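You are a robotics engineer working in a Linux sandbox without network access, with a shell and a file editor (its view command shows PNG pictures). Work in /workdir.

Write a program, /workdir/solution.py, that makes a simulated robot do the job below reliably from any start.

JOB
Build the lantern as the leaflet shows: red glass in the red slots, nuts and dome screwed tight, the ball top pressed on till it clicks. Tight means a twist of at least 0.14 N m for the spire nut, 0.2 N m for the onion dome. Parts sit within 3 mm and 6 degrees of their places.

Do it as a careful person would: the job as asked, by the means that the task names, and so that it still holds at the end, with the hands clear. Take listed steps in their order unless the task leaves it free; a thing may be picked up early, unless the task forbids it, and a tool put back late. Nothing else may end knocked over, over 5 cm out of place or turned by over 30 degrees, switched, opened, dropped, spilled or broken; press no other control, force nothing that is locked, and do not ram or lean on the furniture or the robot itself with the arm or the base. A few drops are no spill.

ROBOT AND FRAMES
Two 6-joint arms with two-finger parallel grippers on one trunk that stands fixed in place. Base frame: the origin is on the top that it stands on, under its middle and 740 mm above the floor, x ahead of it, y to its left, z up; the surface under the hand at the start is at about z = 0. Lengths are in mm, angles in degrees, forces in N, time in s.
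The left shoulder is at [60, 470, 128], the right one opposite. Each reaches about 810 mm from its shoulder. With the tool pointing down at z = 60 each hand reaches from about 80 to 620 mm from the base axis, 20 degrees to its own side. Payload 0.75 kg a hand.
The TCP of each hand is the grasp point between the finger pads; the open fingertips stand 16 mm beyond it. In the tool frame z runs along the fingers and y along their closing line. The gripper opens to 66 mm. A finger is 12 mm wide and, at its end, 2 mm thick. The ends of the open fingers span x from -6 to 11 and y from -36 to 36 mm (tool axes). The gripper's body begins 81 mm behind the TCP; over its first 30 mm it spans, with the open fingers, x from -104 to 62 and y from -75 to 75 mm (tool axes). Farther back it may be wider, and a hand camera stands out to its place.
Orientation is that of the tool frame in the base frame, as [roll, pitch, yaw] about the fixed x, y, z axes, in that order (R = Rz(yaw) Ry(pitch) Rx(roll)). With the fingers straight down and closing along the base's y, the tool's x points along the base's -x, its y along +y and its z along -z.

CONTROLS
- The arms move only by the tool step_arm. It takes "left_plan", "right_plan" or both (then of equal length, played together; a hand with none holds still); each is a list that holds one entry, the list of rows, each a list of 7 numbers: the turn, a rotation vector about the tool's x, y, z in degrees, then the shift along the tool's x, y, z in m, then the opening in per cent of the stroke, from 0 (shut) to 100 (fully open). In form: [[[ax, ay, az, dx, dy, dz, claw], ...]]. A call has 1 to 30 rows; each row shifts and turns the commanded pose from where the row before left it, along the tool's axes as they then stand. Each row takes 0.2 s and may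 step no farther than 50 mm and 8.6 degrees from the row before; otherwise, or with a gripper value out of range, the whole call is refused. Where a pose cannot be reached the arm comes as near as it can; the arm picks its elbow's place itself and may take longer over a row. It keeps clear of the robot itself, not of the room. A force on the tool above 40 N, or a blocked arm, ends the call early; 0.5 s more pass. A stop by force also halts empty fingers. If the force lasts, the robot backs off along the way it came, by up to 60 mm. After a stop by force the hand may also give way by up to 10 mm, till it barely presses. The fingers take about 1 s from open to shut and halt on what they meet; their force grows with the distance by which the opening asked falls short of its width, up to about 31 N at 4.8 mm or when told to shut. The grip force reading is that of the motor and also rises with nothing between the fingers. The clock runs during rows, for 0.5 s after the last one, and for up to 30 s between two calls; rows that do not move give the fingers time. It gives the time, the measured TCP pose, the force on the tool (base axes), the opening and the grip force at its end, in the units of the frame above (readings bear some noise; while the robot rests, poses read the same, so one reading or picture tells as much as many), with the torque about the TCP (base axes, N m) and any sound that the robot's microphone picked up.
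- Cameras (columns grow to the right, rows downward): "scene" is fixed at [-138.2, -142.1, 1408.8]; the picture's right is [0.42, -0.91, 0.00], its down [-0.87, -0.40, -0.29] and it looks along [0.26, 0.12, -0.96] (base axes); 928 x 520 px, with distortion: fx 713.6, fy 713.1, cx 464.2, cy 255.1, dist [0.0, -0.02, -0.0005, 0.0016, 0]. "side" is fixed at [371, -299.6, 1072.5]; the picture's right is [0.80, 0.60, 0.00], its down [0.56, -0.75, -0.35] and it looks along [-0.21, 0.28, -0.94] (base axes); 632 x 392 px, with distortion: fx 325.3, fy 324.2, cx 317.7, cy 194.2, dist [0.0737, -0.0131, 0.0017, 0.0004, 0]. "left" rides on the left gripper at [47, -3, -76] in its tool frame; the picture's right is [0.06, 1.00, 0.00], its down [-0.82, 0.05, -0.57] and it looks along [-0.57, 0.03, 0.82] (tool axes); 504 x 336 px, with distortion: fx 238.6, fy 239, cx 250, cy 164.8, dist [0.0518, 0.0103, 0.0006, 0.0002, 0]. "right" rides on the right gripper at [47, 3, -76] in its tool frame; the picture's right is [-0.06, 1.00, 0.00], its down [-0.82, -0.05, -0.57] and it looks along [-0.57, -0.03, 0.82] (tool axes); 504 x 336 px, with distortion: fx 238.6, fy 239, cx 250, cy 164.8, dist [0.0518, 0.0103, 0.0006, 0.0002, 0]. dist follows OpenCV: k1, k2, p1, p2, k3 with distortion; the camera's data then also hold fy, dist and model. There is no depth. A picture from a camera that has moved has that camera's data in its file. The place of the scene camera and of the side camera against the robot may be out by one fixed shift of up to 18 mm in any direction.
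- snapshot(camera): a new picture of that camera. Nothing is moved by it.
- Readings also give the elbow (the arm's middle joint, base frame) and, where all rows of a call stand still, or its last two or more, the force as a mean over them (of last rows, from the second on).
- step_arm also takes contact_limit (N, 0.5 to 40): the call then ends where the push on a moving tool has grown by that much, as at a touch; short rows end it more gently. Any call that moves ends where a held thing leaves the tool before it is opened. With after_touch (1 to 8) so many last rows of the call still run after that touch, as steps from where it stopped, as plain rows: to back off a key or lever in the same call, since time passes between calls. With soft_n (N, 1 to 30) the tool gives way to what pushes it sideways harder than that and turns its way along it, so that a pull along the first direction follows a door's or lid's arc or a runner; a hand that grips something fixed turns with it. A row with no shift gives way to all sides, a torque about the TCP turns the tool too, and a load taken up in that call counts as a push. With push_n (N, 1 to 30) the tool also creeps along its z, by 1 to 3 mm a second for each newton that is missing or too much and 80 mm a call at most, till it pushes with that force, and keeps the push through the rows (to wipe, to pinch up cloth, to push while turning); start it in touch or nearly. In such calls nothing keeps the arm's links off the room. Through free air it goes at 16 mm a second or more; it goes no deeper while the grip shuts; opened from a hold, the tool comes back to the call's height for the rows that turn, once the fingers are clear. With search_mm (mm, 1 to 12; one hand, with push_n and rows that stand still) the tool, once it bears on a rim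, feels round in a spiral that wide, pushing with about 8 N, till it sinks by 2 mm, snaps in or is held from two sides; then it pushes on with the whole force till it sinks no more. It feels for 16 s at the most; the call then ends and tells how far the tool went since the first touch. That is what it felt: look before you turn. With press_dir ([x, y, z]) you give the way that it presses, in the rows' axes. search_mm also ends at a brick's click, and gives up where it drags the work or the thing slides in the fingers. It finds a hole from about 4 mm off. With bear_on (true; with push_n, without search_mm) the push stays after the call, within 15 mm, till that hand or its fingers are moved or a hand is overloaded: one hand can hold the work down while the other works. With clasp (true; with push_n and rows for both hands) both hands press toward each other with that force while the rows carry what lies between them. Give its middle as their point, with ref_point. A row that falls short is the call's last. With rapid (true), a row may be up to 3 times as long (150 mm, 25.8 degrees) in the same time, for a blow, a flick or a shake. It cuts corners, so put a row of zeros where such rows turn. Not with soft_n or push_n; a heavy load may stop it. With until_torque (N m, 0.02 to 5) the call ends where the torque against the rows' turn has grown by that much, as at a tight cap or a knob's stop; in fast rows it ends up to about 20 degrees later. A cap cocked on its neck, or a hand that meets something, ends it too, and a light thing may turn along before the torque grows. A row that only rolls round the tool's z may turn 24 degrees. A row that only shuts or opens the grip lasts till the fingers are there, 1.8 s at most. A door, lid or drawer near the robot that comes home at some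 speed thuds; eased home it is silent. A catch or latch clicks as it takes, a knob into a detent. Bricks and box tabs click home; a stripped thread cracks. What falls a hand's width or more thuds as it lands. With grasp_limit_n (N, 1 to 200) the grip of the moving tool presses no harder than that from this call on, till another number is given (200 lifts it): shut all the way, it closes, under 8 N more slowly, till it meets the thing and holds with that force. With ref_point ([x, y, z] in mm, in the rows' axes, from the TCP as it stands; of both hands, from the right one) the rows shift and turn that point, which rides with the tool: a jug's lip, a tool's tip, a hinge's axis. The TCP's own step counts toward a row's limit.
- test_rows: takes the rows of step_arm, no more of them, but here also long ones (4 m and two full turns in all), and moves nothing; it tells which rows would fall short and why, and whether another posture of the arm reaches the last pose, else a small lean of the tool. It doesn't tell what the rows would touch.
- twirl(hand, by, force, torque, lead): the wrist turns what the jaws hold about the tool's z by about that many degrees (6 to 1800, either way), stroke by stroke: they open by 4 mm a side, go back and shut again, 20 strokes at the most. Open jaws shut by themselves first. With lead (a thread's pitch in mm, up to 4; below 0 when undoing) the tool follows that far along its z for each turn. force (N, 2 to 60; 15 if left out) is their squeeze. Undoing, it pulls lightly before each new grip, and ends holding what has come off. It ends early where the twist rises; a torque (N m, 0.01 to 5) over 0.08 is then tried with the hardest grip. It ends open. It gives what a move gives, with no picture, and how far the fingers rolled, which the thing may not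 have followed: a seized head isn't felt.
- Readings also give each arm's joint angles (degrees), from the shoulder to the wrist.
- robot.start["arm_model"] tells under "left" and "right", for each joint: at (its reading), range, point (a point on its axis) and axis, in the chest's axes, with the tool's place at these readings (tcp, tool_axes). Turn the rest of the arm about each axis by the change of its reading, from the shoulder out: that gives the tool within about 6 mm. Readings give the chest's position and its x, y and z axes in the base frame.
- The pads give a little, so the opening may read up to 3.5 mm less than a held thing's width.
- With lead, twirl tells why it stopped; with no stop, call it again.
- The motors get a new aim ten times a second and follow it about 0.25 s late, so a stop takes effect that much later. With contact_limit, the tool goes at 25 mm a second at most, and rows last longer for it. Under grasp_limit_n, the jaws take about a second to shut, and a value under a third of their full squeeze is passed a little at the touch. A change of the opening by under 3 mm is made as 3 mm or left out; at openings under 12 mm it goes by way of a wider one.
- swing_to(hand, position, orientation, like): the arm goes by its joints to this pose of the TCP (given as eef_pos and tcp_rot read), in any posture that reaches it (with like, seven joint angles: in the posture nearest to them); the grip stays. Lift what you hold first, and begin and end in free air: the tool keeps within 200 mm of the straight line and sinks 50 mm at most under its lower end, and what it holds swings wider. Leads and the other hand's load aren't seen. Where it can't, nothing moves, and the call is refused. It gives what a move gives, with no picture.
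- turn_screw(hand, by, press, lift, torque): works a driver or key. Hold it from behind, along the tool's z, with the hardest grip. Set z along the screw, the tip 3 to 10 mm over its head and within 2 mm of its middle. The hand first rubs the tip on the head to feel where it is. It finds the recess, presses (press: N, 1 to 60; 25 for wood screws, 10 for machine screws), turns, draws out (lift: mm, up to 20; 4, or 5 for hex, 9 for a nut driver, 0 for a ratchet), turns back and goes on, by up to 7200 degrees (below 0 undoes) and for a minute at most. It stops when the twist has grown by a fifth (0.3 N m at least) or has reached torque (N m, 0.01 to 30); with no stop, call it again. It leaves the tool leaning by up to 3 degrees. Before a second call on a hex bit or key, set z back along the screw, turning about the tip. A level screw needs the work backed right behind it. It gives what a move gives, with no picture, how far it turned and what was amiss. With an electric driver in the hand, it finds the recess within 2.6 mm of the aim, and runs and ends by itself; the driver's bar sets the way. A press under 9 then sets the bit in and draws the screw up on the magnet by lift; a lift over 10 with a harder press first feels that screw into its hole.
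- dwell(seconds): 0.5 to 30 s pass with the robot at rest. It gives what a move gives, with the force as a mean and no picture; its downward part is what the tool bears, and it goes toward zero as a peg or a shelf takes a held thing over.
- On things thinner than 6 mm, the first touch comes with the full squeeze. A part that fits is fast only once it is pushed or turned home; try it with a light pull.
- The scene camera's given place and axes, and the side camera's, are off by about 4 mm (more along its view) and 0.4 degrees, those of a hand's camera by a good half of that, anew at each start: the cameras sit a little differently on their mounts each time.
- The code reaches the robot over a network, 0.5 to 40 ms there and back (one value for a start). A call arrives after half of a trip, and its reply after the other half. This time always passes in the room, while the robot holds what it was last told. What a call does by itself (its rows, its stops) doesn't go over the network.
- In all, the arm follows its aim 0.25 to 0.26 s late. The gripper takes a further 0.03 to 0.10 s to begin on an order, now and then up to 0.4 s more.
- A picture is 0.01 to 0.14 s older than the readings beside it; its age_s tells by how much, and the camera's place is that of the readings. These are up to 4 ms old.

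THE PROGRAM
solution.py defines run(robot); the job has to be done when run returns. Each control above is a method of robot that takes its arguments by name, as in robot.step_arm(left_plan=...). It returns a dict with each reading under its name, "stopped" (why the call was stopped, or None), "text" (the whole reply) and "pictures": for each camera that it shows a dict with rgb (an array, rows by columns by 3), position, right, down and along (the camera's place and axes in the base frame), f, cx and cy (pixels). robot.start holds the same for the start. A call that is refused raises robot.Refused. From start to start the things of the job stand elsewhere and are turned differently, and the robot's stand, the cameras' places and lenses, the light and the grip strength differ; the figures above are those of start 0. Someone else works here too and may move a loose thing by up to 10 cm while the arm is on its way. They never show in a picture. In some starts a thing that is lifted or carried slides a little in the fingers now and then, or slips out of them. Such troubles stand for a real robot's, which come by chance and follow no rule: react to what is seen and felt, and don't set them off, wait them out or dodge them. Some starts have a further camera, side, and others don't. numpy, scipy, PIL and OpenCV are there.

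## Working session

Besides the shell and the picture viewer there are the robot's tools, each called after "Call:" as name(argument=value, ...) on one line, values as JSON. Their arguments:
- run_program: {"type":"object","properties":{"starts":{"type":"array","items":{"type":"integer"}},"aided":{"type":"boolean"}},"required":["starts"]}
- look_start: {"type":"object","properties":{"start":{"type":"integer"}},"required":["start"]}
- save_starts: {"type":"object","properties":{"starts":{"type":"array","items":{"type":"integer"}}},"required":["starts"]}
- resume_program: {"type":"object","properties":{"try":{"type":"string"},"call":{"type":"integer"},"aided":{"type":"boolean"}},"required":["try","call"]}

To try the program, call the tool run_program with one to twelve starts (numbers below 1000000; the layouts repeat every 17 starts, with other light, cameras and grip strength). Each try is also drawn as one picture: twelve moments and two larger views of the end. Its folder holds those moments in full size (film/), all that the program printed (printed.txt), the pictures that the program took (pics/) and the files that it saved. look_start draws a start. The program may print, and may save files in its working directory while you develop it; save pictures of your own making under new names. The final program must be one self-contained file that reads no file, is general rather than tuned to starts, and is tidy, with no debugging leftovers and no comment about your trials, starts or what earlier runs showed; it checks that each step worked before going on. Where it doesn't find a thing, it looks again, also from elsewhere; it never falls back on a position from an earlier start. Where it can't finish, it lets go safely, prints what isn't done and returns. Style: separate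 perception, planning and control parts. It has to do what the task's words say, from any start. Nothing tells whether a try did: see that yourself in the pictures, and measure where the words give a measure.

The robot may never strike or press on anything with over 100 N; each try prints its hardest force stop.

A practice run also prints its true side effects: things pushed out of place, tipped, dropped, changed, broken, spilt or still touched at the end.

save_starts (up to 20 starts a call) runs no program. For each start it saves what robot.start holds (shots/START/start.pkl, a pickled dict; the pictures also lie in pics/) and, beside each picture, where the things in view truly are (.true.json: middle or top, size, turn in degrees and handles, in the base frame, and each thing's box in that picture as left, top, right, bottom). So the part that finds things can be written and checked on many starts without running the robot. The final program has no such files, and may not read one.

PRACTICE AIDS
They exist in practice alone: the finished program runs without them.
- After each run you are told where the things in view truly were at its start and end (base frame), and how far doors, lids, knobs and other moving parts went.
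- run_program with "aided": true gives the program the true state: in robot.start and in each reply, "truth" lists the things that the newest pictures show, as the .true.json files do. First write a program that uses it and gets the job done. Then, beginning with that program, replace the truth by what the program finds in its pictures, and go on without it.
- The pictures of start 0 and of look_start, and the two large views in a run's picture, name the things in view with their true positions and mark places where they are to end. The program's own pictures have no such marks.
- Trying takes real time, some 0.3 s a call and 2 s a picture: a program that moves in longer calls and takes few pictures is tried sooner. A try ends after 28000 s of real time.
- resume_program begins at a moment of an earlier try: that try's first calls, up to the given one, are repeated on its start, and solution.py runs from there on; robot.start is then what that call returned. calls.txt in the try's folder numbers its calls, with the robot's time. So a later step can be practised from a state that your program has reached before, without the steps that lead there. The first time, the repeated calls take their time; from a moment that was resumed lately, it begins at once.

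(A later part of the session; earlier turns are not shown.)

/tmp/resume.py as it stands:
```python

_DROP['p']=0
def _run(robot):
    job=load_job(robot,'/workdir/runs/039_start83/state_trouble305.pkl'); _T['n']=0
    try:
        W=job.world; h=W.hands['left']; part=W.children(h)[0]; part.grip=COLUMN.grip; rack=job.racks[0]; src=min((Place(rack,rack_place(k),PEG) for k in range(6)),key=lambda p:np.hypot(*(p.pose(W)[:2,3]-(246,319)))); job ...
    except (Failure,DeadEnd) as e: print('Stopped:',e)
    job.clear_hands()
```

Call:
run_program(starts=[126,127,128,129,130,131,132,133,134,135,136,137], aided=false)

```text
start 126: the program ran to its end; ended at 1437 s after 1209 calls; force stops 0; side effects: none; picture: runs/046_start126/film.png
truly, at the start (base frame, mm): lantern base middle [264.0, -9.0, 63.0], turned -105.0 degrees; candle socket middle [396.0, -276.0, 14.0], turned 180.0 degrees; short candle middle [136.0, 42.0, 29.0], turned 75.0 degrees; lantern column middle [192.0, 459.0, 60.0], turned -86.0 degrees; pierced brass panel middle [396.0, 432.0, 59.0], turned -35.0 degrees; lantern column middle [195.0, 409.0, 60.0], turned -86.0 degrees; red glass panel middle [383.0, 283.0, 59.0], turned -35.0 degrees; lantern column middle [199.0, 359.0, 60.0], turned -86.0 degrees; pierced brass panel middle [392.0, 382.0, 59.0], turned -35.0 degrees; lantern column middle [202.0, 309.0, 60.0], turned -86.0 degrees; red glass panel middle [379.0, 233.0, 59.0], turned -35.0 degrees; lantern column middle [205.0, 259.0, 60.0], turned -86.0 degrees; pierced brass panel middle [387.0, 332.0, 59.0], turned -35.0 degrees; lantern column middle [208.0, 209.0, 60.0], turned -86.0 degrees; red glass panel middle [374.0, 183.0, 59.0], turned -35.0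 degrees; lantern roof middle [150.0, -308.0, 14.0], turned -107.0 degrees
truly, at the end (base frame, mm): lantern base middle [262.0, -12.0, 63.0], turned -104.0 degrees; candle socket middle [262.0, -11.0, 30.0], turned -153.0 degrees; short candle middle [262.0, -11.0, 57.0], turned 44.0 degrees; lantern column middle [218.0, 31.0, 64.0], turned -105.0 degrees; pierced brass panel middle [210.0, 0.0, 63.0], turned -104.0 degrees; lantern column middle [277.0, 49.0, 64.0], turned -120.0 degrees; red glass panel middle [247.0, 40.0, 63.0], turned 16.0 degrees; lantern column middle [203.0, -29.0, 64.0], turned -117.0 degrees; pierced brass panel middle [302.0, 28.0, 63.0], turned -44.0 degrees; lantern column middle [322.0, 6.0, 64.0], turned -103.0 degrees; red glass panel middle [225.0, -51.0, 63.0], turned -44.0 degrees; lantern column middle [247.0, -72.0, 64.0], turned -107.0 degrees; pierced brass panel middle [277.0, -61.0, 63.0], turned -164.0 degrees; lantern column middle [307.0, -56.0, 64.0], turned -116.0 degrees; red glass panel middle [314.0, -26.0, 63.0], turned -105.0 degrees; lantern roof middle [262.0, -11.0, 126.0], turned 16.0 degrees
The left arm stopped: stopped in row 4 (left hand): the held thing left the tool; the commanded pose is now the measured one
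Trouble: the column is not in the left hand.
Trouble: the panel is not where it was put.
no arm can bring this nut to that place
The lantern is built.

start 127: the program ran to its end; ended at 592 s after 414 calls; force stops 0; side effects: none; picture: runs/046_start127/film.png
truly, at the start (base frame, mm): lantern base middle [264.0, -51.0, 63.0], turned -108.0 degrees; candle socket middle [449.0, -252.0, 14.0], turned -155.0 degrees; short candle middle [419.0, -118.0, 29.0], turned 29.0 degrees; lantern column middle [268.0, 368.0, 60.0], turned -97.0 degrees; pierced brass panel middle [370.0, 376.0, 59.0], turned -33.0 degrees; lantern column middle [262.0, 318.0, 60.0], turned -97.0 degrees; red glass panel middle [363.0, 226.0, 59.0], turned -33.0 degrees; lantern column middle [257.0, 268.0, 60.0], turned -97.0 degrees; pierced brass panel middle [368.0, 326.0, 59.0], turned -33.0 degrees; lantern column middle [251.0, 219.0, 60.0], turned -97.0 degrees; red glass panel middle [361.0, 176.0, 59.0], turned -33.0 degrees; lantern column middle [245.0, 169.0, 60.0], turned -97.0 degrees; pierced brass panel middle [365.0, 276.0, 59.0], turned -33.0 degrees; lantern column middle [240.0, 119.0, 60.0], turned -97.0 degrees; red glass panel middle [358.0, 126.0, 59.0], turned -33.0 degrees; lantern roof middle [307.0, -429.0, 14.0], turned -74.0 degrees
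truly, at the end (base frame, mm): lantern base middle [264.0, -51.0, 63.0], turned -108.0 degrees; candle socket middle [264.0, -51.0, 30.0], turned -153.0 degrees; short candle middle [265.0, -50.0, 57.0], turned 28.0 degrees; lantern column middle [223.0, -5.0, 64.0], turned -154.0 degrees; pierced brass panel middle [370.0, 376.0, 59.0], turned -33.0 degrees; lantern column middle [283.0, 8.0, 64.0], turned -123.0 degrees; red glass panel middle [312.0, 192.0, 9.0], turned 3.0 degrees; lantern column middle [203.0, -63.0, 64.0], turned -123.0 degrees; pierced brass panel middle [368.0, 326.0, 59.0], turned -33.0 degrees; lantern column middle [324.0, -38.0, 64.0], turned -110.0 degrees; red glass panel middle [227.0, -86.0, 63.0], turned -48.0 degrees; lantern column middle [245.0, -110.0, 64.0], turned -124.0 degrees; pierced brass panel middle [365.0, 276.0, 59.0], turned -33.0 degrees; lantern column middle [305.0, -97.0, 64.0], turned -109.0 degrees; red glass panel middle [316.0, -69.0, 63.0], turned -109.0 degrees; lantern roof middle [307.0, -429.0, 14.0], turned -74.0 degrees
Trouble: the socket is not where it was.
The left arm stopped: stopped in row 5 (left hand): the held thing left the tool; the commanded pose is now the measured one
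Trouble: the left arm was stopped on its way.
no arm can bring this panel to that place
Stopped: no panel can be brought to its place.
Not fitted: panel, panel, panel, panel, roof, dome, ball, nut, nut, nut

start 128: the program ran to its end; ended at 1457 s after 1125 calls; force stops 0; side effects: none; picture: runs/046_start128/film.png
truly, at the start (base frame, mm): lantern base middle [209.0, 38.0, 63.0], turned -91.0 degrees; candle socket middle [59.0, -217.0, 14.0], turned -49.0 degrees; short candle middle [387.0, -124.0, 29.0], turned 2.0 degrees; lantern column middle [206.0, 444.0, 60.0], turned -90.0 degrees; pierced brass panel middle [297.0, 446.0, 59.0], turned -24.0 degrees; lantern column middle [206.0, 394.0, 60.0], turned -90.0 degrees; red glass panel middle [311.0, 297.0, 59.0], turned -24.0 degrees; lantern column middle [206.0, 344.0, 60.0], turned -90.0 degrees; pierced brass panel middle [301.0, 396.0, 59.0], turned -24.0 degrees; lantern column middle [205.0, 294.0, 60.0], turned -90.0 degrees; red glass panel middle [316.0, 247.0, 59.0], turned -24.0 degrees; lantern column middle [205.0, 244.0, 60.0], turned -90.0 degrees; pierced brass panel middle [306.0, 346.0, 59.0], turned -24.0 degrees; lantern column middle [205.0, 194.0, 60.0], turned -90.0 degrees; red glass panel middle [321.0, 197.0, 59.0], turned -24.0 degrees; lantern roof middle [269.0, -303.0, 14.0], turned 162.0 degrees
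truly, at the end (base frame, mm): lantern base middle [207.0, 32.0, 63.0], turned -93.0 degrees; candle socket middle [208.0, 32.0, 30.0], turned -158.0 degrees; short candle middle [208.0, 32.0, 57.0], turned 47.0 degrees; lantern column middle [210.0, 94.0, 64.0], turned -94.0 degrees; pierced brass panel middle [236.0, 77.0, 63.0], turned -33.0 degrees; lantern column middle [155.0, 65.0, 64.0], turned -140.0 degrees; red glass panel middle [182.0, 79.0, 63.0], turned -154.0 degrees; lantern column middle [263.0, 60.0, 64.0], turned -101.0 degrees; pierced brass panel middle [153.0, 34.0, 63.0], turned -93.0 degrees; lantern column middle [152.0, 4.0, 64.0], turned -115.0 degrees; red glass panel middle [261.0, 29.0, 63.0], turned -94.0 degrees; lantern column middle [259.0, -3.0, 64.0], turned -94.0 degrees; pierced brass panel middle [231.0, -16.0, 63.0], turned -154.0 degrees; lantern column middle [203.0, -30.0, 64.0], turned -108.0 degrees; red glass panel middle [179.0, -11.0, 63.0], turned -33.0 degrees; lantern roof middle [207.0, 32.0, 126.0], turned -94.0 degrees
The lantern is built.

start 129: the program ran to its end; ended at 1434 s after 1105 calls; force stops 0; side effects: none; picture: runs/046_start129/film.png
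truly, at the start (base frame, mm): lantern base middle [267.0, -23.0, 63.0], turned -92.0 degrees; candle socket middle [102.0, -137.0, 14.0], turned 112.0 degrees; short candle middle [474.0, -49.0, 29.0], turned 92.0 degrees; lantern column middle [255.0, 381.0, 60.0], turned -93.0 degrees; pierced brass panel middle [400.0, 298.0, 59.0], turned -29.0 degrees; lantern column middle [253.0, 331.0, 60.0], turned -93.0 degrees; red glass panel middle [403.0, 148.0, 59.0], turned -29.0 degrees; lantern column middle [250.0, 281.0, 60.0], turned -93.0 degrees; pierced brass panel middle [401.0, 248.0, 59.0], turned -29.0 degrees; lantern column middle [248.0, 231.0, 60.0], turned -93.0 degrees; red glass panel middle [404.0, 98.0, 59.0], turned -29.0 degrees; lantern column middle [246.0, 181.0, 60.0], turned -93.0 degrees; pierced brass panel middle [402.0, 198.0, 59.0], turned -29.0 degrees; lantern column middle [244.0, 131.0, 60.0], turned -93.0 degrees; red glass panel middle [405.0, 48.0, 59.0], turned -29.0 degrees; lantern roof middle [267.0, -448.0, 14.0], turned 1.0 degrees
truly, at the end (base frame, mm): lantern base middle [266.0, -26.0, 63.0], turned -93.0 degrees; candle socket middle [266.0, -25.0, 30.0], turned 96.0 degrees; short candle middle [267.0, -25.0, 57.0], turned 106.0 degrees; lantern column middle [268.0, 37.0, 64.0], turned -138.0 degrees; pierced brass panel middle [294.0, 20.0, 63.0], turned -33.0 degrees; lantern column middle [213.0, 7.0, 64.0], turned -139.0 degrees; red glass panel middle [242.0, 23.0, 63.0], turned 27.0 degrees; lantern column middle [321.0, 2.0, 64.0], turned -108.0 degrees; pierced brass panel middle [212.0, -25.0, 63.0], turned -93.0 degrees; lantern column middle [211.0, -55.0, 64.0], turned -117.0 degrees; red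 glass panel middle [319.0, -29.0, 63.0], turned -93.0 degrees; lantern column middle [318.0, -59.0, 64.0], turned -94.0 degrees; pierced brass panel middle [292.0, -75.0, 63.0], turned -153.0 degrees; lantern column middle [263.0, -88.0, 64.0], turned -107.0 degrees; red glass panel middle [239.0, -69.0, 63.0], turned -33.0 degrees; lantern roof middle [266.0, -26.0, 126.0], turned 27.0 degrees
Trouble: the nut is not where it was.
The lantern is built.

start 130: the program ran to its end; ended at 1516 s after 1249 calls; force stops 0; side effects: none; picture: runs/046_start130/film.png
truly, at the start (base frame, mm): lantern base middle [276.0, -49.0, 63.0], turned -82.0 degrees; candle socket middle [132.0, -223.0, 14.0], turned -175.0 degrees; short candle middle [436.0, -57.0, 29.0], turned 57.0 degrees; lantern column middle [181.0, 404.0, 60.0], turned -84.0 degrees; pierced brass panel middle [324.0, 408.0, 59.0], turned -31.0 degrees; lantern column middle [186.0, 354.0, 60.0], turned -84.0 degrees; red glass panel middle [322.0, 258.0, 59.0], turned -31.0 degrees; lantern column middle [191.0, 304.0, 60.0], turned -84.0 degrees; pierced brass panel middle [323.0, 358.0, 59.0], turned -31.0 degrees; lantern column middle [196.0, 254.0, 60.0], turned -84.0 degrees; red glass panel middle [322.0, 208.0, 59.0], turned -31.0 degrees; lantern column middle [201.0, 205.0, 60.0], turned -84.0 degrees; pierced brass panel middle [323.0, 308.0, 59.0], turned -31.0 degrees; lantern column middle [206.0, 155.0, 60.0], turned -84.0 degrees; red glass panel middle [321.0, 158.0, 59.0], turned -31.0 degrees; lantern roof middle [264.0, -408.0, 14.0], turned 56.0 degrees
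truly, at the end (base frame, mm): lantern base middle [265.0, -56.0, 63.0], turned -78.0 degrees; candle socket middle [265.0, -56.0, 30.0], turned -117.0 degrees; lantern column middle [253.0, 4.0, 64.0], turned -18.0 degrees; pierced brass panel middle [282.0, -6.0, 63.0], turned -18.0 degrees; lantern column middle [206.0, -37.0, 64.0], turned -109.0 degrees; red glass panel middle [229.0, -17.0, 63.0], turned -138.0 degrees; lantern column middle [312.0, -16.0, 64.0], turned -94.0 degrees; pierced brass panel middle [213.0, -68.0, 63.0], turned -78.0 degrees; lantern column middle [219.0, -98.0, 64.0], turned -94.0 degrees; red glass panel middle [320.0, -46.0, 63.0], turned -78.0 degrees; lantern column middle [324.0, -76.0, 64.0], turned -94.0 degrees; pierced brass panel middle [301.0, -96.0, 63.0], turned -138.0 degrees; lantern column middle [278.0, -117.0, 64.0], turned -107.0 degrees; red glass panel middle [248.0, -107.0, 63.0], turned -18.0 degrees; lantern roof middle [265.0, -56.0, 126.0], turned 162.0 degrees; spire nut middle [219.0, -98.0, 129.0], turned -31.0 degrees
Trouble: the right arm has no clear way.
The lantern is built.

start 131: the program ran to its end; ended at 1468 s after 1156 calls; force stops 0; side effects: none; picture: runs/046_start131/film.png
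truly, at the start (base frame, mm): lantern base middle [291.0, -51.0, 63.0], turned -90.0 degrees; candle socket middle [125.0, -321.0, 14.0], turned 51.0 degrees; short candle middle [517.0, -370.0, 29.0], turned 144.0 degrees; lantern column middle [145.0, 327.0, 60.0], turned -69.0 degrees; pierced brass panel middle [358.0, 390.0, 59.0], turned -18.0 degrees; lantern column middle [163.0, 281.0, 60.0], turned -69.0 degrees; red glass panel middle [389.0, 243.0, 59.0], turned -18.0 degrees; lantern column middle [181.0, 234.0, 60.0], turned -69.0 degrees; pierced brass panel middle [368.0, 341.0, 59.0], turned -18.0 degrees; lantern column middle [199.0, 187.0, 60.0], turned -69.0 degrees; red glass panel middle [399.0, 194.0, 59.0], turned -18.0 degrees; lantern column middle [217.0, 141.0, 60.0], turned -69.0 degrees; pierced brass panel middle [378.0, 292.0, 59.0], turned -18.0 degrees; lantern column middle [235.0, 94.0, 60.0], turned -69.0 degrees; red glass panel middle [409.0, 145.0, 59.0], turned -18.0 degrees; lantern roof middle [333.0, -287.0, 14.0], turned -87.0 degrees
truly, at the end (base frame, mm): lantern base middle [290.0, -52.0, 63.0], turned -91.0 degrees; candle socket middle [291.0, -52.0, 30.0], turned 79.0 degrees; lantern column middle [291.0, 10.0, 64.0], turned -76.0 degrees; pierced brass panel middle [321.0, -5.0, 63.0], turned -31.0 degrees; lantern column middle [237.0, -21.0, 64.0], turned -78.0 degrees; red glass panel middle [264.0, -5.0, 63.0], turned 29.0 degrees; lantern column middle [344.0, -23.0, 64.0], turned -60.0 degrees; pierced brass panel middle [237.0, -53.0, 63.0], turned -91.0 degrees; red glass panel middle [344.0, -55.0, 63.0], turned -92.0 degrees; lantern column middle [344.0, -85.0, 64.0], turned -94.0 degrees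; pierced brass panel middle [316.0, -100.0, 63.0], turned -151.0 degrees; lantern column middle [289.0, -114.0, 64.0], turned -79.0 degrees; red glass panel middle [263.0, -99.0, 63.0], turned -31.0 degrees; lantern roof middle [291.0, -52.0, 126.0], turned -91.0 degrees; spire nut middle [292.0, 10.0, 129.0], turned -59.0 degrees; spire nut middle [236.0, -82.0, 129.0], turned -20.0 degrees
Trouble: the nut is not where it was.
The lantern is built.

start 132: the program ran to its end; ended at 1276 s after 1062 calls; force stops 0; side effects: none; picture: runs/046_start132/film.png
truly, at the start (base frame, mm): lantern base middle [229.0, -54.0, 63.0], turned -102.0 degrees; candle socket middle [558.0, -321.0, 14.0], turned 9.0 degrees; short candle middle [410.0, -6.0, 29.0], turned 93.0 degrees; lantern column middle [133.0, 337.0, 60.0], turned -98.0 degrees; pierced brass panel middle [343.0, 357.0, 59.0], turned -52.0 degrees; lantern column middle [126.0, 288.0, 60.0], turned -98.0 degrees; red glass panel middle [288.0, 218.0, 59.0], turned -52.0 degrees; lantern column middle [119.0, 238.0, 60.0], turned -98.0 degrees; pierced brass panel middle [325.0, 311.0, 59.0], turned -52.0 degrees; lantern column middle [112.0, 189.0, 60.0], turned -98.0 degrees; red glass panel middle [269.0, 172.0, 59.0], turned -52.0 degrees; lantern column middle [105.0, 139.0, 60.0], turned -98.0 degrees; pierced brass panel middle [306.0, 265.0, 59.0], turned -52.0 degrees; lantern column middle [98.0, 90.0, 60.0], turned -98.0 degrees; red glass panel middle [250.0, 125.0, 59.0], turned -52.0 degrees; lantern roof middle [247.0, -329.0, 14.0], turned -96.0 degrees
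truly, at the end (base frame, mm): lantern base middle [229.0, -54.0, 63.0], turned -101.0 degrees; candle socket middle [229.0, -55.0, 30.0], turned -76.0 degrees; short candle middle [230.0, -54.0, 57.0], turned 82.0 degrees; lantern column middle [241.0, 7.0, 64.0], turned -27.0 degrees; pierced brass panel middle [264.0, -14.0, 63.0], turned -41.0 degrees; lantern column middle [183.0, -13.0, 64.0], turned -101.0 degrees; red glass panel middle [212.0, -1.0, 63.0], turned -161.0 degrees; lantern column middle [288.0, -35.0, 64.0], turned -87.0 degrees; pierced brass panel middle [176.0, -43.0, 63.0], turned -101.0 degrees; lantern column middle [170.0, -75.0, 64.0], turned -87.0 degrees; red glass panel middle [284.0, -65.0, 63.0], turned -101.0 degrees; lantern column middle [275.0, -96.0, 64.0], turned -132.0 degrees; pierced brass panel middle [245.0, -106.0, 63.0], turned -161.0 degrees; lantern column middle [217.0, -116.0, 64.0], turned -164.0 degrees; red glass panel middle [195.0, -96.0, 63.0], turned -41.0 degrees; lantern roof middle [229.0, -54.0, 126.0], turned -101.0 degrees
The lantern is built.

start 133: the program ran to its end; ended at 1297 s after 1046 calls; force stops 0; side effects: none; picture: runs/046_start133/film.png
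truly, at the start (base frame, mm): lantern base middle [269.0, -35.0, 63.0], turned -89.0 degrees; candle socket middle [524.0, -349.0, 14.0], turned 131.0 degrees; short candle middle [465.0, -115.0, 29.0], turned -127.0 degrees; lantern column middle [245.0, 392.0, 60.0], turned -97.0 degrees; pierced brass panel middle [438.0, 332.0, 59.0], turned -26.0 degrees; lantern column middle [240.0, 342.0, 60.0], turned -97.0 degrees; red glass panel middle [449.0, 183.0, 59.0], turned -26.0 degrees; lantern column middle [234.0, 292.0, 60.0], turned -97.0 degrees; pierced brass panel middle [442.0, 282.0, 59.0], turned -26.0 degrees; lantern column middle [228.0, 243.0, 60.0], turned -97.0 degrees; red glass panel middle [452.0, 133.0, 59.0], turned -26.0 degrees; lantern column middle [222.0, 193.0, 60.0], turned -97.0 degrees; pierced brass panel middle [445.0, 232.0, 59.0], turned -26.0 degrees; lantern column middle [216.0, 143.0, 60.0], turned -97.0 degrees; red glass panel middle [456.0, 83.0, 59.0], turned -26.0 degrees; lantern roof middle [270.0, -329.0, 14.0], turned 109.0 degrees
truly, at the end (base frame, mm): lantern base middle [268.0, -42.0, 63.0], turned -93.0 degrees; candle socket middle [268.0, -41.0, 30.0], turned 112.0 degrees; short candle middle [268.0, -41.0, 57.0], turned -114.0 degrees; lantern column middle [270.0, 20.0, 64.0], turned -137.0 degrees; pierced brass panel middle [298.0, 6.0, 63.0], turned -33.0 degrees; lantern column middle [215.0, -9.0, 64.0], turned -139.0 degrees; red glass panel middle [242.0, 5.0, 63.0], turned -153.0 degrees; lantern column middle [323.0, -13.0, 64.0], turned -108.0 degrees; pierced brass panel middle [214.0, -41.0, 63.0], turned -93.0 degrees; lantern column middle [213.0, -71.0, 64.0], turned -112.0 degrees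; red glass panel middle [321.0, -44.0, 63.0], turned -92.0 degrees; lantern column middle [320.0, -75.0, 64.0], turned -64.0 degrees; pierced brass panel middle [292.0, -89.0, 63.0], turned -153.0 degrees; lantern column middle [264.0, -104.0, 64.0], turned -108.0 degrees; red glass panel middle [241.0, -85.0, 63.0], turned -33.0 degrees; lantern roof middle [268.0, -41.0, 126.0], turned 147.0 degrees
Trouble: the dome is not on the lantern.
The lantern is built.

start 134: the program ran to its end; ended at 1308 s after 1078 calls; force stops 0; side effects: none; picture: runs/046_start134/film.png
truly, at the start (base frame, mm): lantern base middle [257.0, -23.0, 63.0], turned -83.0 degrees; candle socket middle [428.0, -263.0, 14.0], turned -56.0 degrees; short candle middle [445.0, -93.0, 29.0], turned 45.0 degrees; lantern column middle [228.0, 368.0, 60.0], turned -72.0 degrees; pierced brass panel middle [447.0, 373.0, 59.0], turned -31.0 degrees; lantern column middle [244.0, 320.0, 60.0], turned -72.0 degrees; red glass panel middle [445.0, 223.0, 59.0], turned -31.0 degrees; lantern column middle [260.0, 273.0, 60.0], turned -72.0 degrees; pierced brass panel middle [446.0, 323.0, 59.0], turned -31.0 degrees; lantern column middle [275.0, 225.0, 60.0], turned -72.0 degrees; red glass panel middle [444.0, 173.0, 59.0], turned -31.0 degrees; lantern column middle [291.0, 178.0, 60.0], turned -72.0 degrees; pierced brass panel middle [445.0, 273.0, 59.0], turned -31.0 degrees; lantern column middle [307.0, 130.0, 60.0], turned -72.0 degrees; red glass panel middle [443.0, 123.0, 59.0], turned -31.0 degrees; lantern roof middle [165.0, -303.0, 14.0], turned -85.0 degrees
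truly, at the end (base frame, mm): lantern base middle [253.0, -26.0, 63.0], turned -82.0 degrees; candle socket middle [253.0, -25.0, 30.0], turned 40.0 degrees; short candle middle [253.0, -25.0, 57.0], turned 70.0 degrees; lantern column middle [245.0, 35.0, 64.0], turned -113.0 degrees; pierced brass panel middle [272.0, 22.0, 63.0], turned -22.0 degrees; lantern column middle [196.0, -2.0, 64.0], turned -98.0 degrees; red glass panel middle [219.0, 17.0, 63.0], turned -142.0 degrees; lantern column middle [302.0, 12.0, 64.0], turned -98.0 degrees; pierced brass panel middle [200.0, -34.0, 63.0], turned -82.0 degrees; lantern column middle [204.0, -64.0, 64.0], turned -91.0 degrees; red glass panel middle [309.0, -17.0, 63.0], turned -82.0 degrees; lantern column middle [310.0, -50.0, 64.0], turned -83.0 degrees; pierced brass panel middle [283.0, -67.0, 63.0], turned -142.0 degrees; lantern column middle [261.0, -87.0, 64.0], turned -83.0 degrees; red glass panel middle [234.0, -73.0, 63.0], turned -22.0 degrees; lantern roof middle [253.0, -25.0, 126.0], turned -82.0 degrees
Trouble: the panel is not where it was put.
The lantern is built.

start 135: the program ran to its end; ended at 1398 s after 1070 calls; force stops 1, the hardest at 40 N; side effects: none; picture: runs/046_start135/film.png
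truly, at the start (base frame, mm): lantern base middle [315.0, -3.0, 63.0], turned -90.0 degrees; candle socket middle [460.0, 20.0, 14.0], turned -40.0 degrees; short candle middle [253.0, -223.0, 29.0], turned -79.0 degrees; lantern column middle [310.0, 444.0, 60.0], turned -103.0 degrees; pierced brass panel middle [450.0, 415.0, 59.0], turned -39.0 degrees; lantern column middle [299.0, 396.0, 60.0], turned -103.0 degrees; red glass panel middle [428.0, 267.0, 59.0], turned -39.0 degrees; lantern column middle [287.0, 347.0, 60.0], turned -103.0 degrees; pierced brass panel middle [443.0, 366.0, 59.0], turned -39.0 degrees; lantern column middle [276.0, 298.0, 60.0], turned -103.0 degrees; red glass panel middle [420.0, 217.0, 59.0], turned -39.0 degrees; lantern column middle [265.0, 249.0, 60.0], turned -103.0 degrees; pierced brass panel middle [435.0, 316.0, 59.0], turned -39.0 degrees; lantern column middle [254.0, 201.0, 60.0], turned -103.0 degrees; red glass panel middle [413.0, 168.0, 59.0], turned -39.0 degrees; lantern roof middle [376.0, -375.0, 14.0], turned 36.0 degrees
truly, at the end (base frame, mm): lantern base middle [311.0, -9.0, 63.0], turned -90.0 degrees; lantern column middle [311.0, 53.0, 64.0], turned -150.0 degrees; pierced brass panel middle [338.0, 37.0, 63.0], turned -31.0 degrees; lantern column middle [257.0, 22.0, 64.0], turned -152.0 degrees; red glass panel middle [283.0, 36.0, 63.0], turned -151.0 degrees; lantern column middle [365.0, 21.0, 64.0], turned -135.0 degrees; pierced brass panel middle [257.0, -11.0, 63.0], turned -90.0 degrees; lantern column middle [257.0, -41.0, 64.0], turned -150.0 degrees; red glass panel middle [365.0, -11.0, 63.0], turned -91.0 degrees; lantern column middle [364.0, -41.0, 64.0], turned -107.0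 degrees; pierced brass panel middle [338.0, -56.0, 63.0], turned -150.0 degrees; lantern column middle [311.0, -71.0, 64.0], turned -107.0 degrees; red glass panel middle [283.0, -55.0, 63.0], turned -30.0 degrees; lantern roof middle [311.0, -10.0, 126.0], turned 29.0 degrees; spire nut middle [311.0, 53.0, 129.0], turned 12.0 degrees; spire nut middle [364.0, -41.0, 129.0], turned -47.0 degrees
Trouble: the panel is not where it was put.
The left arm stopped: stopped in row 3 (left hand): the force on the tool passed its limit at 40 N (the readings are from after the stop); the commanded pose is now the measured one
The lantern is built.

start 136: the program ran to its end; ended at 1642 s after 1267 calls; force stops 0; side effects: none; picture: runs/046_start136/film.png
truly, at the start (base frame, mm): lantern base middle [316.0, 15.0, 63.0], turned 88.0 degrees; candle socket middle [166.0, 47.0, 14.0], turned 5.0 degrees; short candle middle [419.0, -111.0, 29.0], turned 112.0 degrees; lantern column middle [184.0, 370.0, 60.0], turned -110.0 degrees; pierced brass panel middle [288.0, 449.0, 59.0], turned -29.0 degrees; lantern column middle [167.0, 323.0, 60.0], turned -110.0 degrees; red glass panel middle [292.0, 299.0, 59.0], turned -29.0 degrees; lantern column middle [150.0, 276.0, 60.0], turned -110.0 degrees; pierced brass panel middle [289.0, 399.0, 59.0], turned -29.0 degrees; lantern column middle [133.0, 229.0, 60.0], turned -110.0 degrees; red glass panel middle [293.0, 249.0, 59.0], turned -29.0 degrees; lantern column middle [116.0, 182.0, 60.0], turned -110.0 degrees; pierced brass panel middle [291.0, 349.0, 59.0], turned -29.0 degrees; lantern column middle [99.0, 135.0, 60.0], turned -110.0 degrees; red glass panel middle [294.0, 200.0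, 59.0], turned -29.0 degrees; lantern roof middle [272.0, -191.0, 14.0], turned -112.0 degrees
truly, at the end (base frame, mm): lantern base middle [316.0, 16.0, 63.0], turned 89.0 degrees; candle socket middle [316.0, 17.0, 30.0], turned 35.0 degrees; short candle middle [315.0, 17.0, 57.0], turned 127.0 degrees; lantern column middle [263.0, 49.0, 64.0], turned -125.0 degrees; pierced brass panel middle [290.0, 66.0, 63.0], turned -151.0 degrees; lantern column middle [317.0, 78.0, 64.0], turned -122.0 degrees; red glass panel middle [263.0, 17.0, 63.0], turned -91.0 degrees; lantern column middle [261.0, -14.0, 64.0], turned -103.0 degrees; pierced brass panel middle [287.0, -32.0, 63.0], turned -31.0 degrees; lantern column middle [371.0, 47.0, 64.0], turned -76.0 degrees; red glass panel middle [345.0, 62.0, 63.0], turned -31.0 degrees; lantern column middle [315.0, -46.0, 64.0], turned -87.0 degrees; pierced brass panel middle [369.0, 14.0, 63.0], turned -91.0 degrees; lantern column middle [369.0, -16.0, 64.0], turned -151.0 degrees; red glass panel middle [341.0, -31.0, 63.0], turned -152.0 degrees; lantern roof middle [317.0, 16.0, 126.0], turned -31.0 degrees
Trouble: the nut is not where it was put.
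Trouble: the panel is not where it was put.
Trouble: the nut is not where it was.
Trouble: the nut is not on the lantern.
The lantern is built.

start 137: the program ran to its end; ended at 1414 s after 1156 calls; force stops 0; side effects: none; picture: runs/046_start137/film.png
truly, at the start (base frame, mm): lantern base middle [295.0, -98.0, 63.0], turned -104.0 degrees; candle socket middle [430.0, -172.0, 14.0], turned -165.0 degrees; short candle middle [459.0, -266.0, 29.0], turned 60.0 degrees; lantern column middle [307.0, 307.0, 60.0], turned -107.0 degrees; pierced brass panel middle [414.0, 297.0, 59.0], turned -29.0 degrees; lantern column middle [293.0, 259.0, 60.0], turned -107.0 degrees; red glass panel middle [417.0, 147.0, 59.0], turned -29.0 degrees; lantern column middle [279.0, 211.0, 60.0], turned -107.0 degrees; pierced brass panel middle [415.0, 247.0, 59.0], turned -29.0 degrees; lantern column middle [264.0, 163.0, 60.0], turned -107.0 degrees; red glass panel middle [418.0, 97.0, 59.0], turned -29.0 degrees; lantern column middle [250.0, 115.0, 60.0], turned -107.0 degrees; pierced brass panel middle [416.0, 197.0, 59.0], turned -29.0 degrees; lantern column middle [236.0, 67.0, 60.0], turned -107.0 degrees; red glass panel middle [419.0, 47.0, 59.0], turned -29.0 degrees; lantern roof middle [257.0, -337.0, 14.0], turned -74.0 degrees
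truly, at the end (base frame, mm): lantern base middle [295.0, -99.0, 63.0], turned -104.0 degrees; candle socket middle [295.0, -98.0, 30.0], turned -148.0 degrees; short candle middle [295.0, -98.0, 57.0], turned 78.0 degrees; lantern column middle [250.0, -55.0, 64.0], turned -149.0 degrees; pierced brass panel middle [240.0, -84.0, 63.0], turned -104.0 degrees; lantern column middle [310.0, -38.0, 64.0], turned -134.0 degrees; red glass panel middle [279.0, -47.0, 63.0], turned 16.0 degrees; lantern column middle [235.0, -116.0, 64.0], turned -117.0 degrees; pierced brass panel middle [332.0, -60.0, 63.0], turned -44.0 degrees; lantern column middle [355.0, -81.0, 64.0], turned -104.0 degrees; red glass panel middle [259.0, -135.0, 63.0], turned -44.0 degrees; lantern column middle [280.0, -158.0, 64.0], turned -119.0 degrees; pierced brass panel middle [310.0, -150.0, 63.0], turned -163.0 degrees; lantern column middle [339.0, -142.0, 64.0], turned -134.0 degrees; red glass panel middle [347.0, -112.0, 63.0], turned 76.0 degrees; lantern roof middle [295.0, -99.0, 126.0], turned -104.0 degrees
The lantern is built.
```

View /workdir/runs/046_start127/film.png

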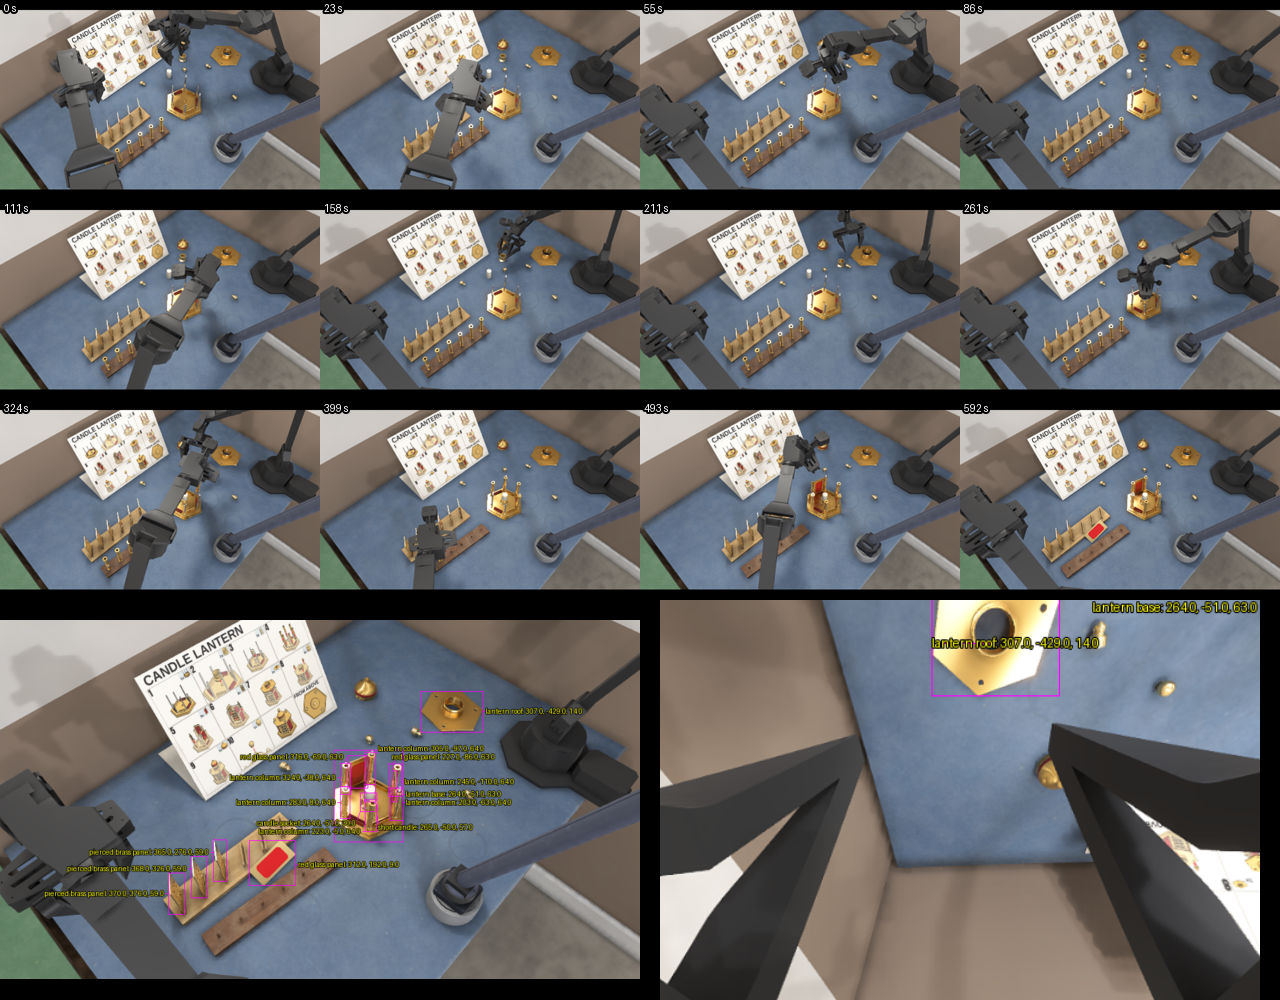

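```bash
cd /workdir && cat runs/046_start127/printed.txt; ls runs/046_start127 runs/046_start127/film; tail -45 runs/046_start127/calls.txt | cut -c1-220; cat dev/mont.py; cat dev/mkresume.py
```

```text
Trouble: the socket is not where it was.
The left arm stopped: stopped in row 5 (left hand): the held thing left the tool; the commanded pose is now the measured one
Trouble: the left arm was stopped on its way.
no arm can bring this panel to that place
Stopped: no panel can be brought to its place.
Not fitted: panel, panel, panel, panel, roof, dome, ball, nut, nut, nut
runs/046_start127:
calls.txt
film
film.png
pics
printed.txt
solution.py

runs/046_start127/film:
00_0s.png
01_23s.png
02_55s.png
03_86s.png
04_111s.png
05_158s.png
06_211s.png
07_261s.png
08_324s.png
09_399s.png
10_493s.png
11_592s.png
370 513.4 s step_arm
371 514.2 s step_arm
372 515.3 s step_arm
373 516.2 s step_arm
374 517.0 s step_arm
375 517.0 s snapshot
376 518.2 s step_arm
377 519.6 s step_arm
378 520.9 s step_arm
379 520.9 s snapshot
380 524.9 s step_arm
381 524.9 s snapshot
382 526.6 s step_arm
383 527.5 s step_arm
384 527.5 s snapshot
385 528.4 s step_arm
386 529.2 s step_arm
387 530.3 s step_arm
388 531.4 s step_arm
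389 531.4 s snapshot
390 533.8 s step_arm
391 534.5 s swing_to
392 535.7 s step_arm
393 537.0 s step_arm
394 538.8 s step_arm
395 538.8 s snapshot
396 542.1 s step_arm
397 542.2 s snapshot
398 544.5 s step_arm
399 544.5 s snapshot
400 547.9 s step_arm
401 547.9 s snapshot
402 550.4 s step_arm
403 550.4 s snapshot
404 552.4 s step_arm
405 552.4 s snapshot
406 556.5 s step_arm
407 556.6 s snapshot
408 564.0 s step_arm
409 564.0 s snapshot
410 566.9 s step_arm
411 566.9 s snapshot
412 571.9 s step_arm
413 571.9 s snapshot
414 591.9 s step_arm
import sys,cv2,numpy as np
def mont(ims,cols,scale=1.0,out='/tmp/a.png'):
    ims=[np.dstack([i]*3) if i.ndim==2 else i for i in ims]
    ims=[cv2.resize(i,None,fx=scale,fy=scale,interpolation=cv2.INTER_CUBIC if scale>1 else cv2.INTER_AREA) for i in ims]
    h=max(i.shape[0] for i in ims);w=max(i.shape[1] for i in ims)
    rows=-(-len(ims)//cols)
    M=np.zeros((rows*h,cols*w,3),np.uint8)
    for k,i in enumerate(ims):
        M[k//cols*h:k//cols*h+i.shape[0],k%cols*w:k%cols*w+i.shape[1]]=i
    cv2.imwrite(out,M)
if __name__=='__main__':
    ims=[]
    for f in sys.argv[3:]:
        i=cv2.imread(f); cv2.putText(i,f.split('/')[-1][:-4],(3,12),0,0.4,(0,255,0),1); ims.append(i)
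    mont(ims,int(sys.argv[1]),float(sys.argv[2]))
"""python3 dev/mkresume.py RUN STATE [python statements for the hook]: builds solution.py to go on from a checkpoint."""
import sys,pickle,subprocess
run,st=sys.argv[1:3]; path=f'/workdir/runs/{run}/state_{st}.pkl'
open('/tmp/resume.py','w').write(f'''
{sys.argv[3] if len(sys.argv)>3 else ""}
def _run(robot):
    job=load_job(robot,{path!r}); _T['n']=0
    try:
        {sys.argv[4] if len(sys.argv)>4 else "job.build()"}
    except (Failure,DeadEnd) as e: print('Stopped:',e)
    job.clear_hands()
''')
subprocess.run(['python3','dev/build.py','src/z_job.py','dev/state.py','dev/trace.py','dev/drop.py','/tmp/resume.py']); print('call',pickle.load(open(path,'rb'))['n'])
```

```bash
cd /workdir && cat src/z_job.py
```

```text
# ======================================================================================
# The job
# ======================================================================================

class Job:
    """The steps of the leaflet, and what to do when one of them goes wrong."""

    TRIES = 12

    def __init__(self, robot):
        self.lookout = Lookout(robot)
        self.world = self.lookout.world
        self.handler = Handler(self.lookout)
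        self.fastener = Fastener(self.handler)
        self.base, self.leaflet = self.world.add(BASE), self.world.add(LEAFLET)
        self.racks = [self.world.add(COLUMN_RACK), self.world.add(PANEL_RACK)]
        for rack, kind, yaw, entry, sigmas in zip(self.racks, (COLUMN, PANEL), (0, 60), (PEG, 10),
                                                  ((1, 1, 0.2, 0.5, 0.5, 0), (1, 0.5, 0.3, 2.5, 0.3, 0.2))):
            for k in range(6):
                part = self.world.add(kind)
                self.world.put(part, rack, rack_place(k, yaw), sigmas)
                part.place = Place(rack, part.rest, entry)
        for kind in (ROOF, SOCKET, CANDLE, DOME, BALL, NUT, NUT, NUT):
            self.world.add(kind)
        self.red_slots, self.red_panels = [], []

    def parts(self, kind):
        return [thing for thing in self.world.things if thing.kind is kind]

    def survey(self):
        """Calibrates the hands on the base, finds everything and tells the colours."""
        lookout, world = self.lookout, self.world
        views, close = lookout.find_first(self.base, self.leaflet)
        world.far_wall, world.right_wall, world.left_edge = table_edges(world, views)
        self.red_slots = red_slots(world, close, self.base)
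        lookout.find(lookout.discover(views + close))
        self.red_panels = red_panels(world, views + close, self.parts(PANEL))
        trace_survey(self)

    def steps(self):
        """The leaflet's steps: like parts, and the places that they go to."""
        base, (roof,), (dome,) = self.base, self.parts(ROOF), self.parts(DOME)
        rods = [Place(base, rod_place(k, PLATE_TOP), (SHORT_ROD if k % 2 else LONG_ROD) - PLATE_TOP) for k in range(6)]
        slots = [Place(base, slot_place(k), SLOT_TOP - PLATE_TOP, polar(12, 60 * k + 30)) for k in range(6)]
        return [
            (self.parts(SOCKET), [Place(base, planar(0, 0, 0, PLATE_TOP), 6)]),
            (self.parts(CANDLE), [Place(base, planar(0, 0, 0, PLATE_TOP + 12), 16)]),
            (self.parts(COLUMN), rods),
            (self.red_panels, [slots[k] for k in self.red_slots]),
            ([p for p in self.parts(PANEL) if p not in self.red_panels],
             [slots[k] for k in range(6) if k not in self.red_slots]),
            ([roof], [Place(base, planar(0, 0, 0, COLUMN_TOP), LONG_ROD - COLUMN_TOP)]),
            (self.parts(NUT), [Place(base, rod_place(k, ROOF_TOP), LONG_ROD - ROOF_TOP, stop=5.2) for k in (0, 2, 4)]),
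            ([dome], [Place(roof, planar(0, 0, 0, DOME_SEAT), NECK_TOP - DOME_SEAT, stop=2.3)]),
            (self.parts(BALL), [Place(dome, planar(0, 0, 0, SHOULDER), SPIKE_TOP - SHOULDER, stop=1.3)]),
        ]

    def build(self):
        steps = self.steps()
        nuts, rods = next(step for step in steps if step[0][0].kind is NUT)
        for parts, places in steps:
            if parts[0].kind is COLUMN:
                self.stand_up([nut for nut in nuts if np.linalg.norm(self.world.relative(nut, self.base)[:2, 3]) < 150],
                              rods[0])
            if parts[0].kind is ROOF:
                self.stand_up(nuts, rods[0])
            self.fit_all(parts, places)

    def stand_up(self, nuts, goal):
        """Stands nuts up before the lantern takes the room for it; those that can't be reached yet have to wait."""
        for nut in nuts:
            try:
                self.work_on(nut, goal, [], lambda: not nut.lost and is_upright(self.world.pose(nut)))
            except NoRoute as failure:
                print(failure)

    def fit_all(self, parts, places):
        """Fits like parts to like places, first those that are far from the nearer arm; the others serve as stations."""
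        def distance(T, hand):
            return np.linalg.norm(T[:3, 3] - hand.kinematics.shoulder)

        near, far = sorted(self.world.hands.values(), key=lambda hand: sum(distance(self.world.pose(p), hand) for p in parts))
        free = sorted(places, key=lambda place: -distance(place.pose(self.world), near))
        while free:
            loose = sorted((part for part in parts if not part.fitted), key=lambda part: distance(self.world.pose(part), far))
            held = [part for part in loose if isinstance(part.parent, Hand)]
            for goal, part in itertools.product(free, held or loose):
                try:
                    self.work_on(part, goal, [place for place in free if place is not goal], lambda: part.fitted)
                except NoRoute as failure:
                    print(failure)
                    if part.place not in free:
                        continue
                    part.fitted = True
                free.remove(part.place)
                trace_done(self, part)
                break
            else:
                raise DeadEnd(f"no {parts[0].kind.name} can be brought to its place")

    def plan(self, part, goal, others):
        move = plan_next(self.world, part, goal, others)
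        if move is None:
            raise NoRoute(f"no arm can bring this {part.kind.name} to that place")
        trace("move", part.kind.name, move.hand.side, move.cost, "tilt", np.arctan2(np.hypot(*move.hold[:2, 2]), -move.hold[2, 2]) / RAD, "grip", move.grip.height, move.grip.width, move.grip.beyond, "direct", move.place is goal, (self.world.pose(move.place.host) @ move.seat)[:3, 3])
        return move

    def work_on(self, part, goal, others, done):
        """Moves a part on towards its goal till done() holds, recovering from what goes wrong.

        A move that fails twice with the part in the hand is undone, and another one is planned.
        """
        move, undo, source, troubles = None, None, part.place, []
        for _ in range(self.TRIES):
            try:
                if troubles:
                    self.recover(part, move, source, troubles[-1])
                if done():
                    return
                if part.place is not goal and (part.place or not isinstance(part.parent, Hand)):
                    move, source, troubles = self.plan(part, goal, others), part.place, []
                    undo = plan_return(self.world, part, move)
                elif len(troubles) > 1 and undo and part.parent is move.hand:
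                    move.hand.failed_grasps.append(self.world.pose(undo.place.host) @ undo.seat @ undo.hold)
                    move, undo = undo, None
                self.carry_out(part, move, goal)
                troubles = []
            except Failure as failure:
                print(f"Trouble: {failure}.")
                trace_trouble(self, part, failure)
                troubles.append(failure)
        raise DeadEnd(f"the {part.kind.name} can't be fitted")

    def carry_out(self, part, move, goal):
        """Does what is left to do of a move."""
        handler = self.handler
        arm = self.lookout.use(handler.arm_of(move.hand))
        if isinstance(move, Drag):
            handler.drag(arm, part, move)
            return
        if part.place is not move.place:
            if part.parent is not arm.hand:
                handler.take(arm, part, move)
            if move.place.holder:
                handler.offer(arm, part, move)
                return
            handler.insert(arm, part, move)
            handler.note_placed(part, move)
            if not move.place.stop:
                handler.let_go(arm, part)
                handler.check_placed(arm, part)
        if move.place.stop:
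            self.fastener.fasten(arm, part, move)
        part.fitted = move.place is goal

    def recover(self, part, move, source, failure):
        """Draws the hand back and finds out where things are; a part may have stayed on or fallen onto one of its places."""
        arm, foot = self.handler.arm_of(move.hand), self.world.pose(part)[:3, 3]
        missing = failure.thing if isinstance(failure, Missing) else None
        in_hand = isinstance(part.parent, Hand)
        held = in_hand and self.handler.holds(self.handler.arm_of(part.parent), part.grip)
        distances = {place: np.hypot(*(place.pose(self.world)[:2, 3] - foot[:2]))
                     for place in (move.place, source) if place and place.host}
        near = [place for place, distance in distances.items() if distance < 25]
        if arm.opening == 0 and not (held and part.parent is arm.hand):
            arm.release(move.grip)
        arm.rise(max([HOVER] + [place.pose(self.world)[2, 3] + place.entry + 25 - foot[2] for place in near if held]))
        if not held and (in_hand or missing is part):
            places = [place for place in distances if place in near or (in_hand and place is source)]
            self.find_part(part, sorted(places, key=distances.get))
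        elif missing not in (None, part) and not self.lookout.confirm(missing):
            self.lookout.find([self.world.lose(missing)])
        elif missing is None and not held:
            self.lookout.look_round(foot)
        self.lookout.find()

    def find_part(self, part, places):
        """Looks for a part on some places, whose rack may have been moved, and then on the table."""
        world, lookout, last = self.world, self.lookout, self.world.pose(part)
        for place in places:
            world.lose(part)
            root = root_of(place.host)
            moved = root is not self.base and not lookout.confirm(root)
            views = None if moved else lookout.views_of(part.kind.shape, place.pose(world))
            world.put(part, place.host, lifted(place.rest, place.stop / 2), seat_play(part.kind))
            if moved:
                lookout.find([world.lose(root)])
            if lookout.confirm(part, views):
                part.place = None if is_astray(world, part, place) else place
                return
        world.put(part, None, last, np.zeros(6))
        lookout.find([world.lose(part)])

    def clear_hands(self):
        """Sets down whatever is still held, and parks the arms."""
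        for arm in self.lookout.arms:
            for part in self.world.children(arm.hand):
                self.handler.set_down(self.lookout.use(arm), part)
            if arm.opening == 0:
                arm.release(PANEL.grip)
                arm.rise(HOVER)
        for arm in self.lookout.arms:
            self.lookout.park(arm)

    def undone(self):
        return [thing.kind.name for thing in self.world.things if thing.kind.grip and not thing.fitted]


def run(robot):
    job = Job(robot)
    for stage in ((job.survey, job.build), (job.clear_hands,)):
        try:
            for step in stage:
                step()
        except (Failure, DeadEnd, robot.Refused) as failure:
            print(f"Stopped: {failure}.")
    print("Not fitted: " + ", ".join(job.undone()) if job.undone() else "The lantern is built.")
```

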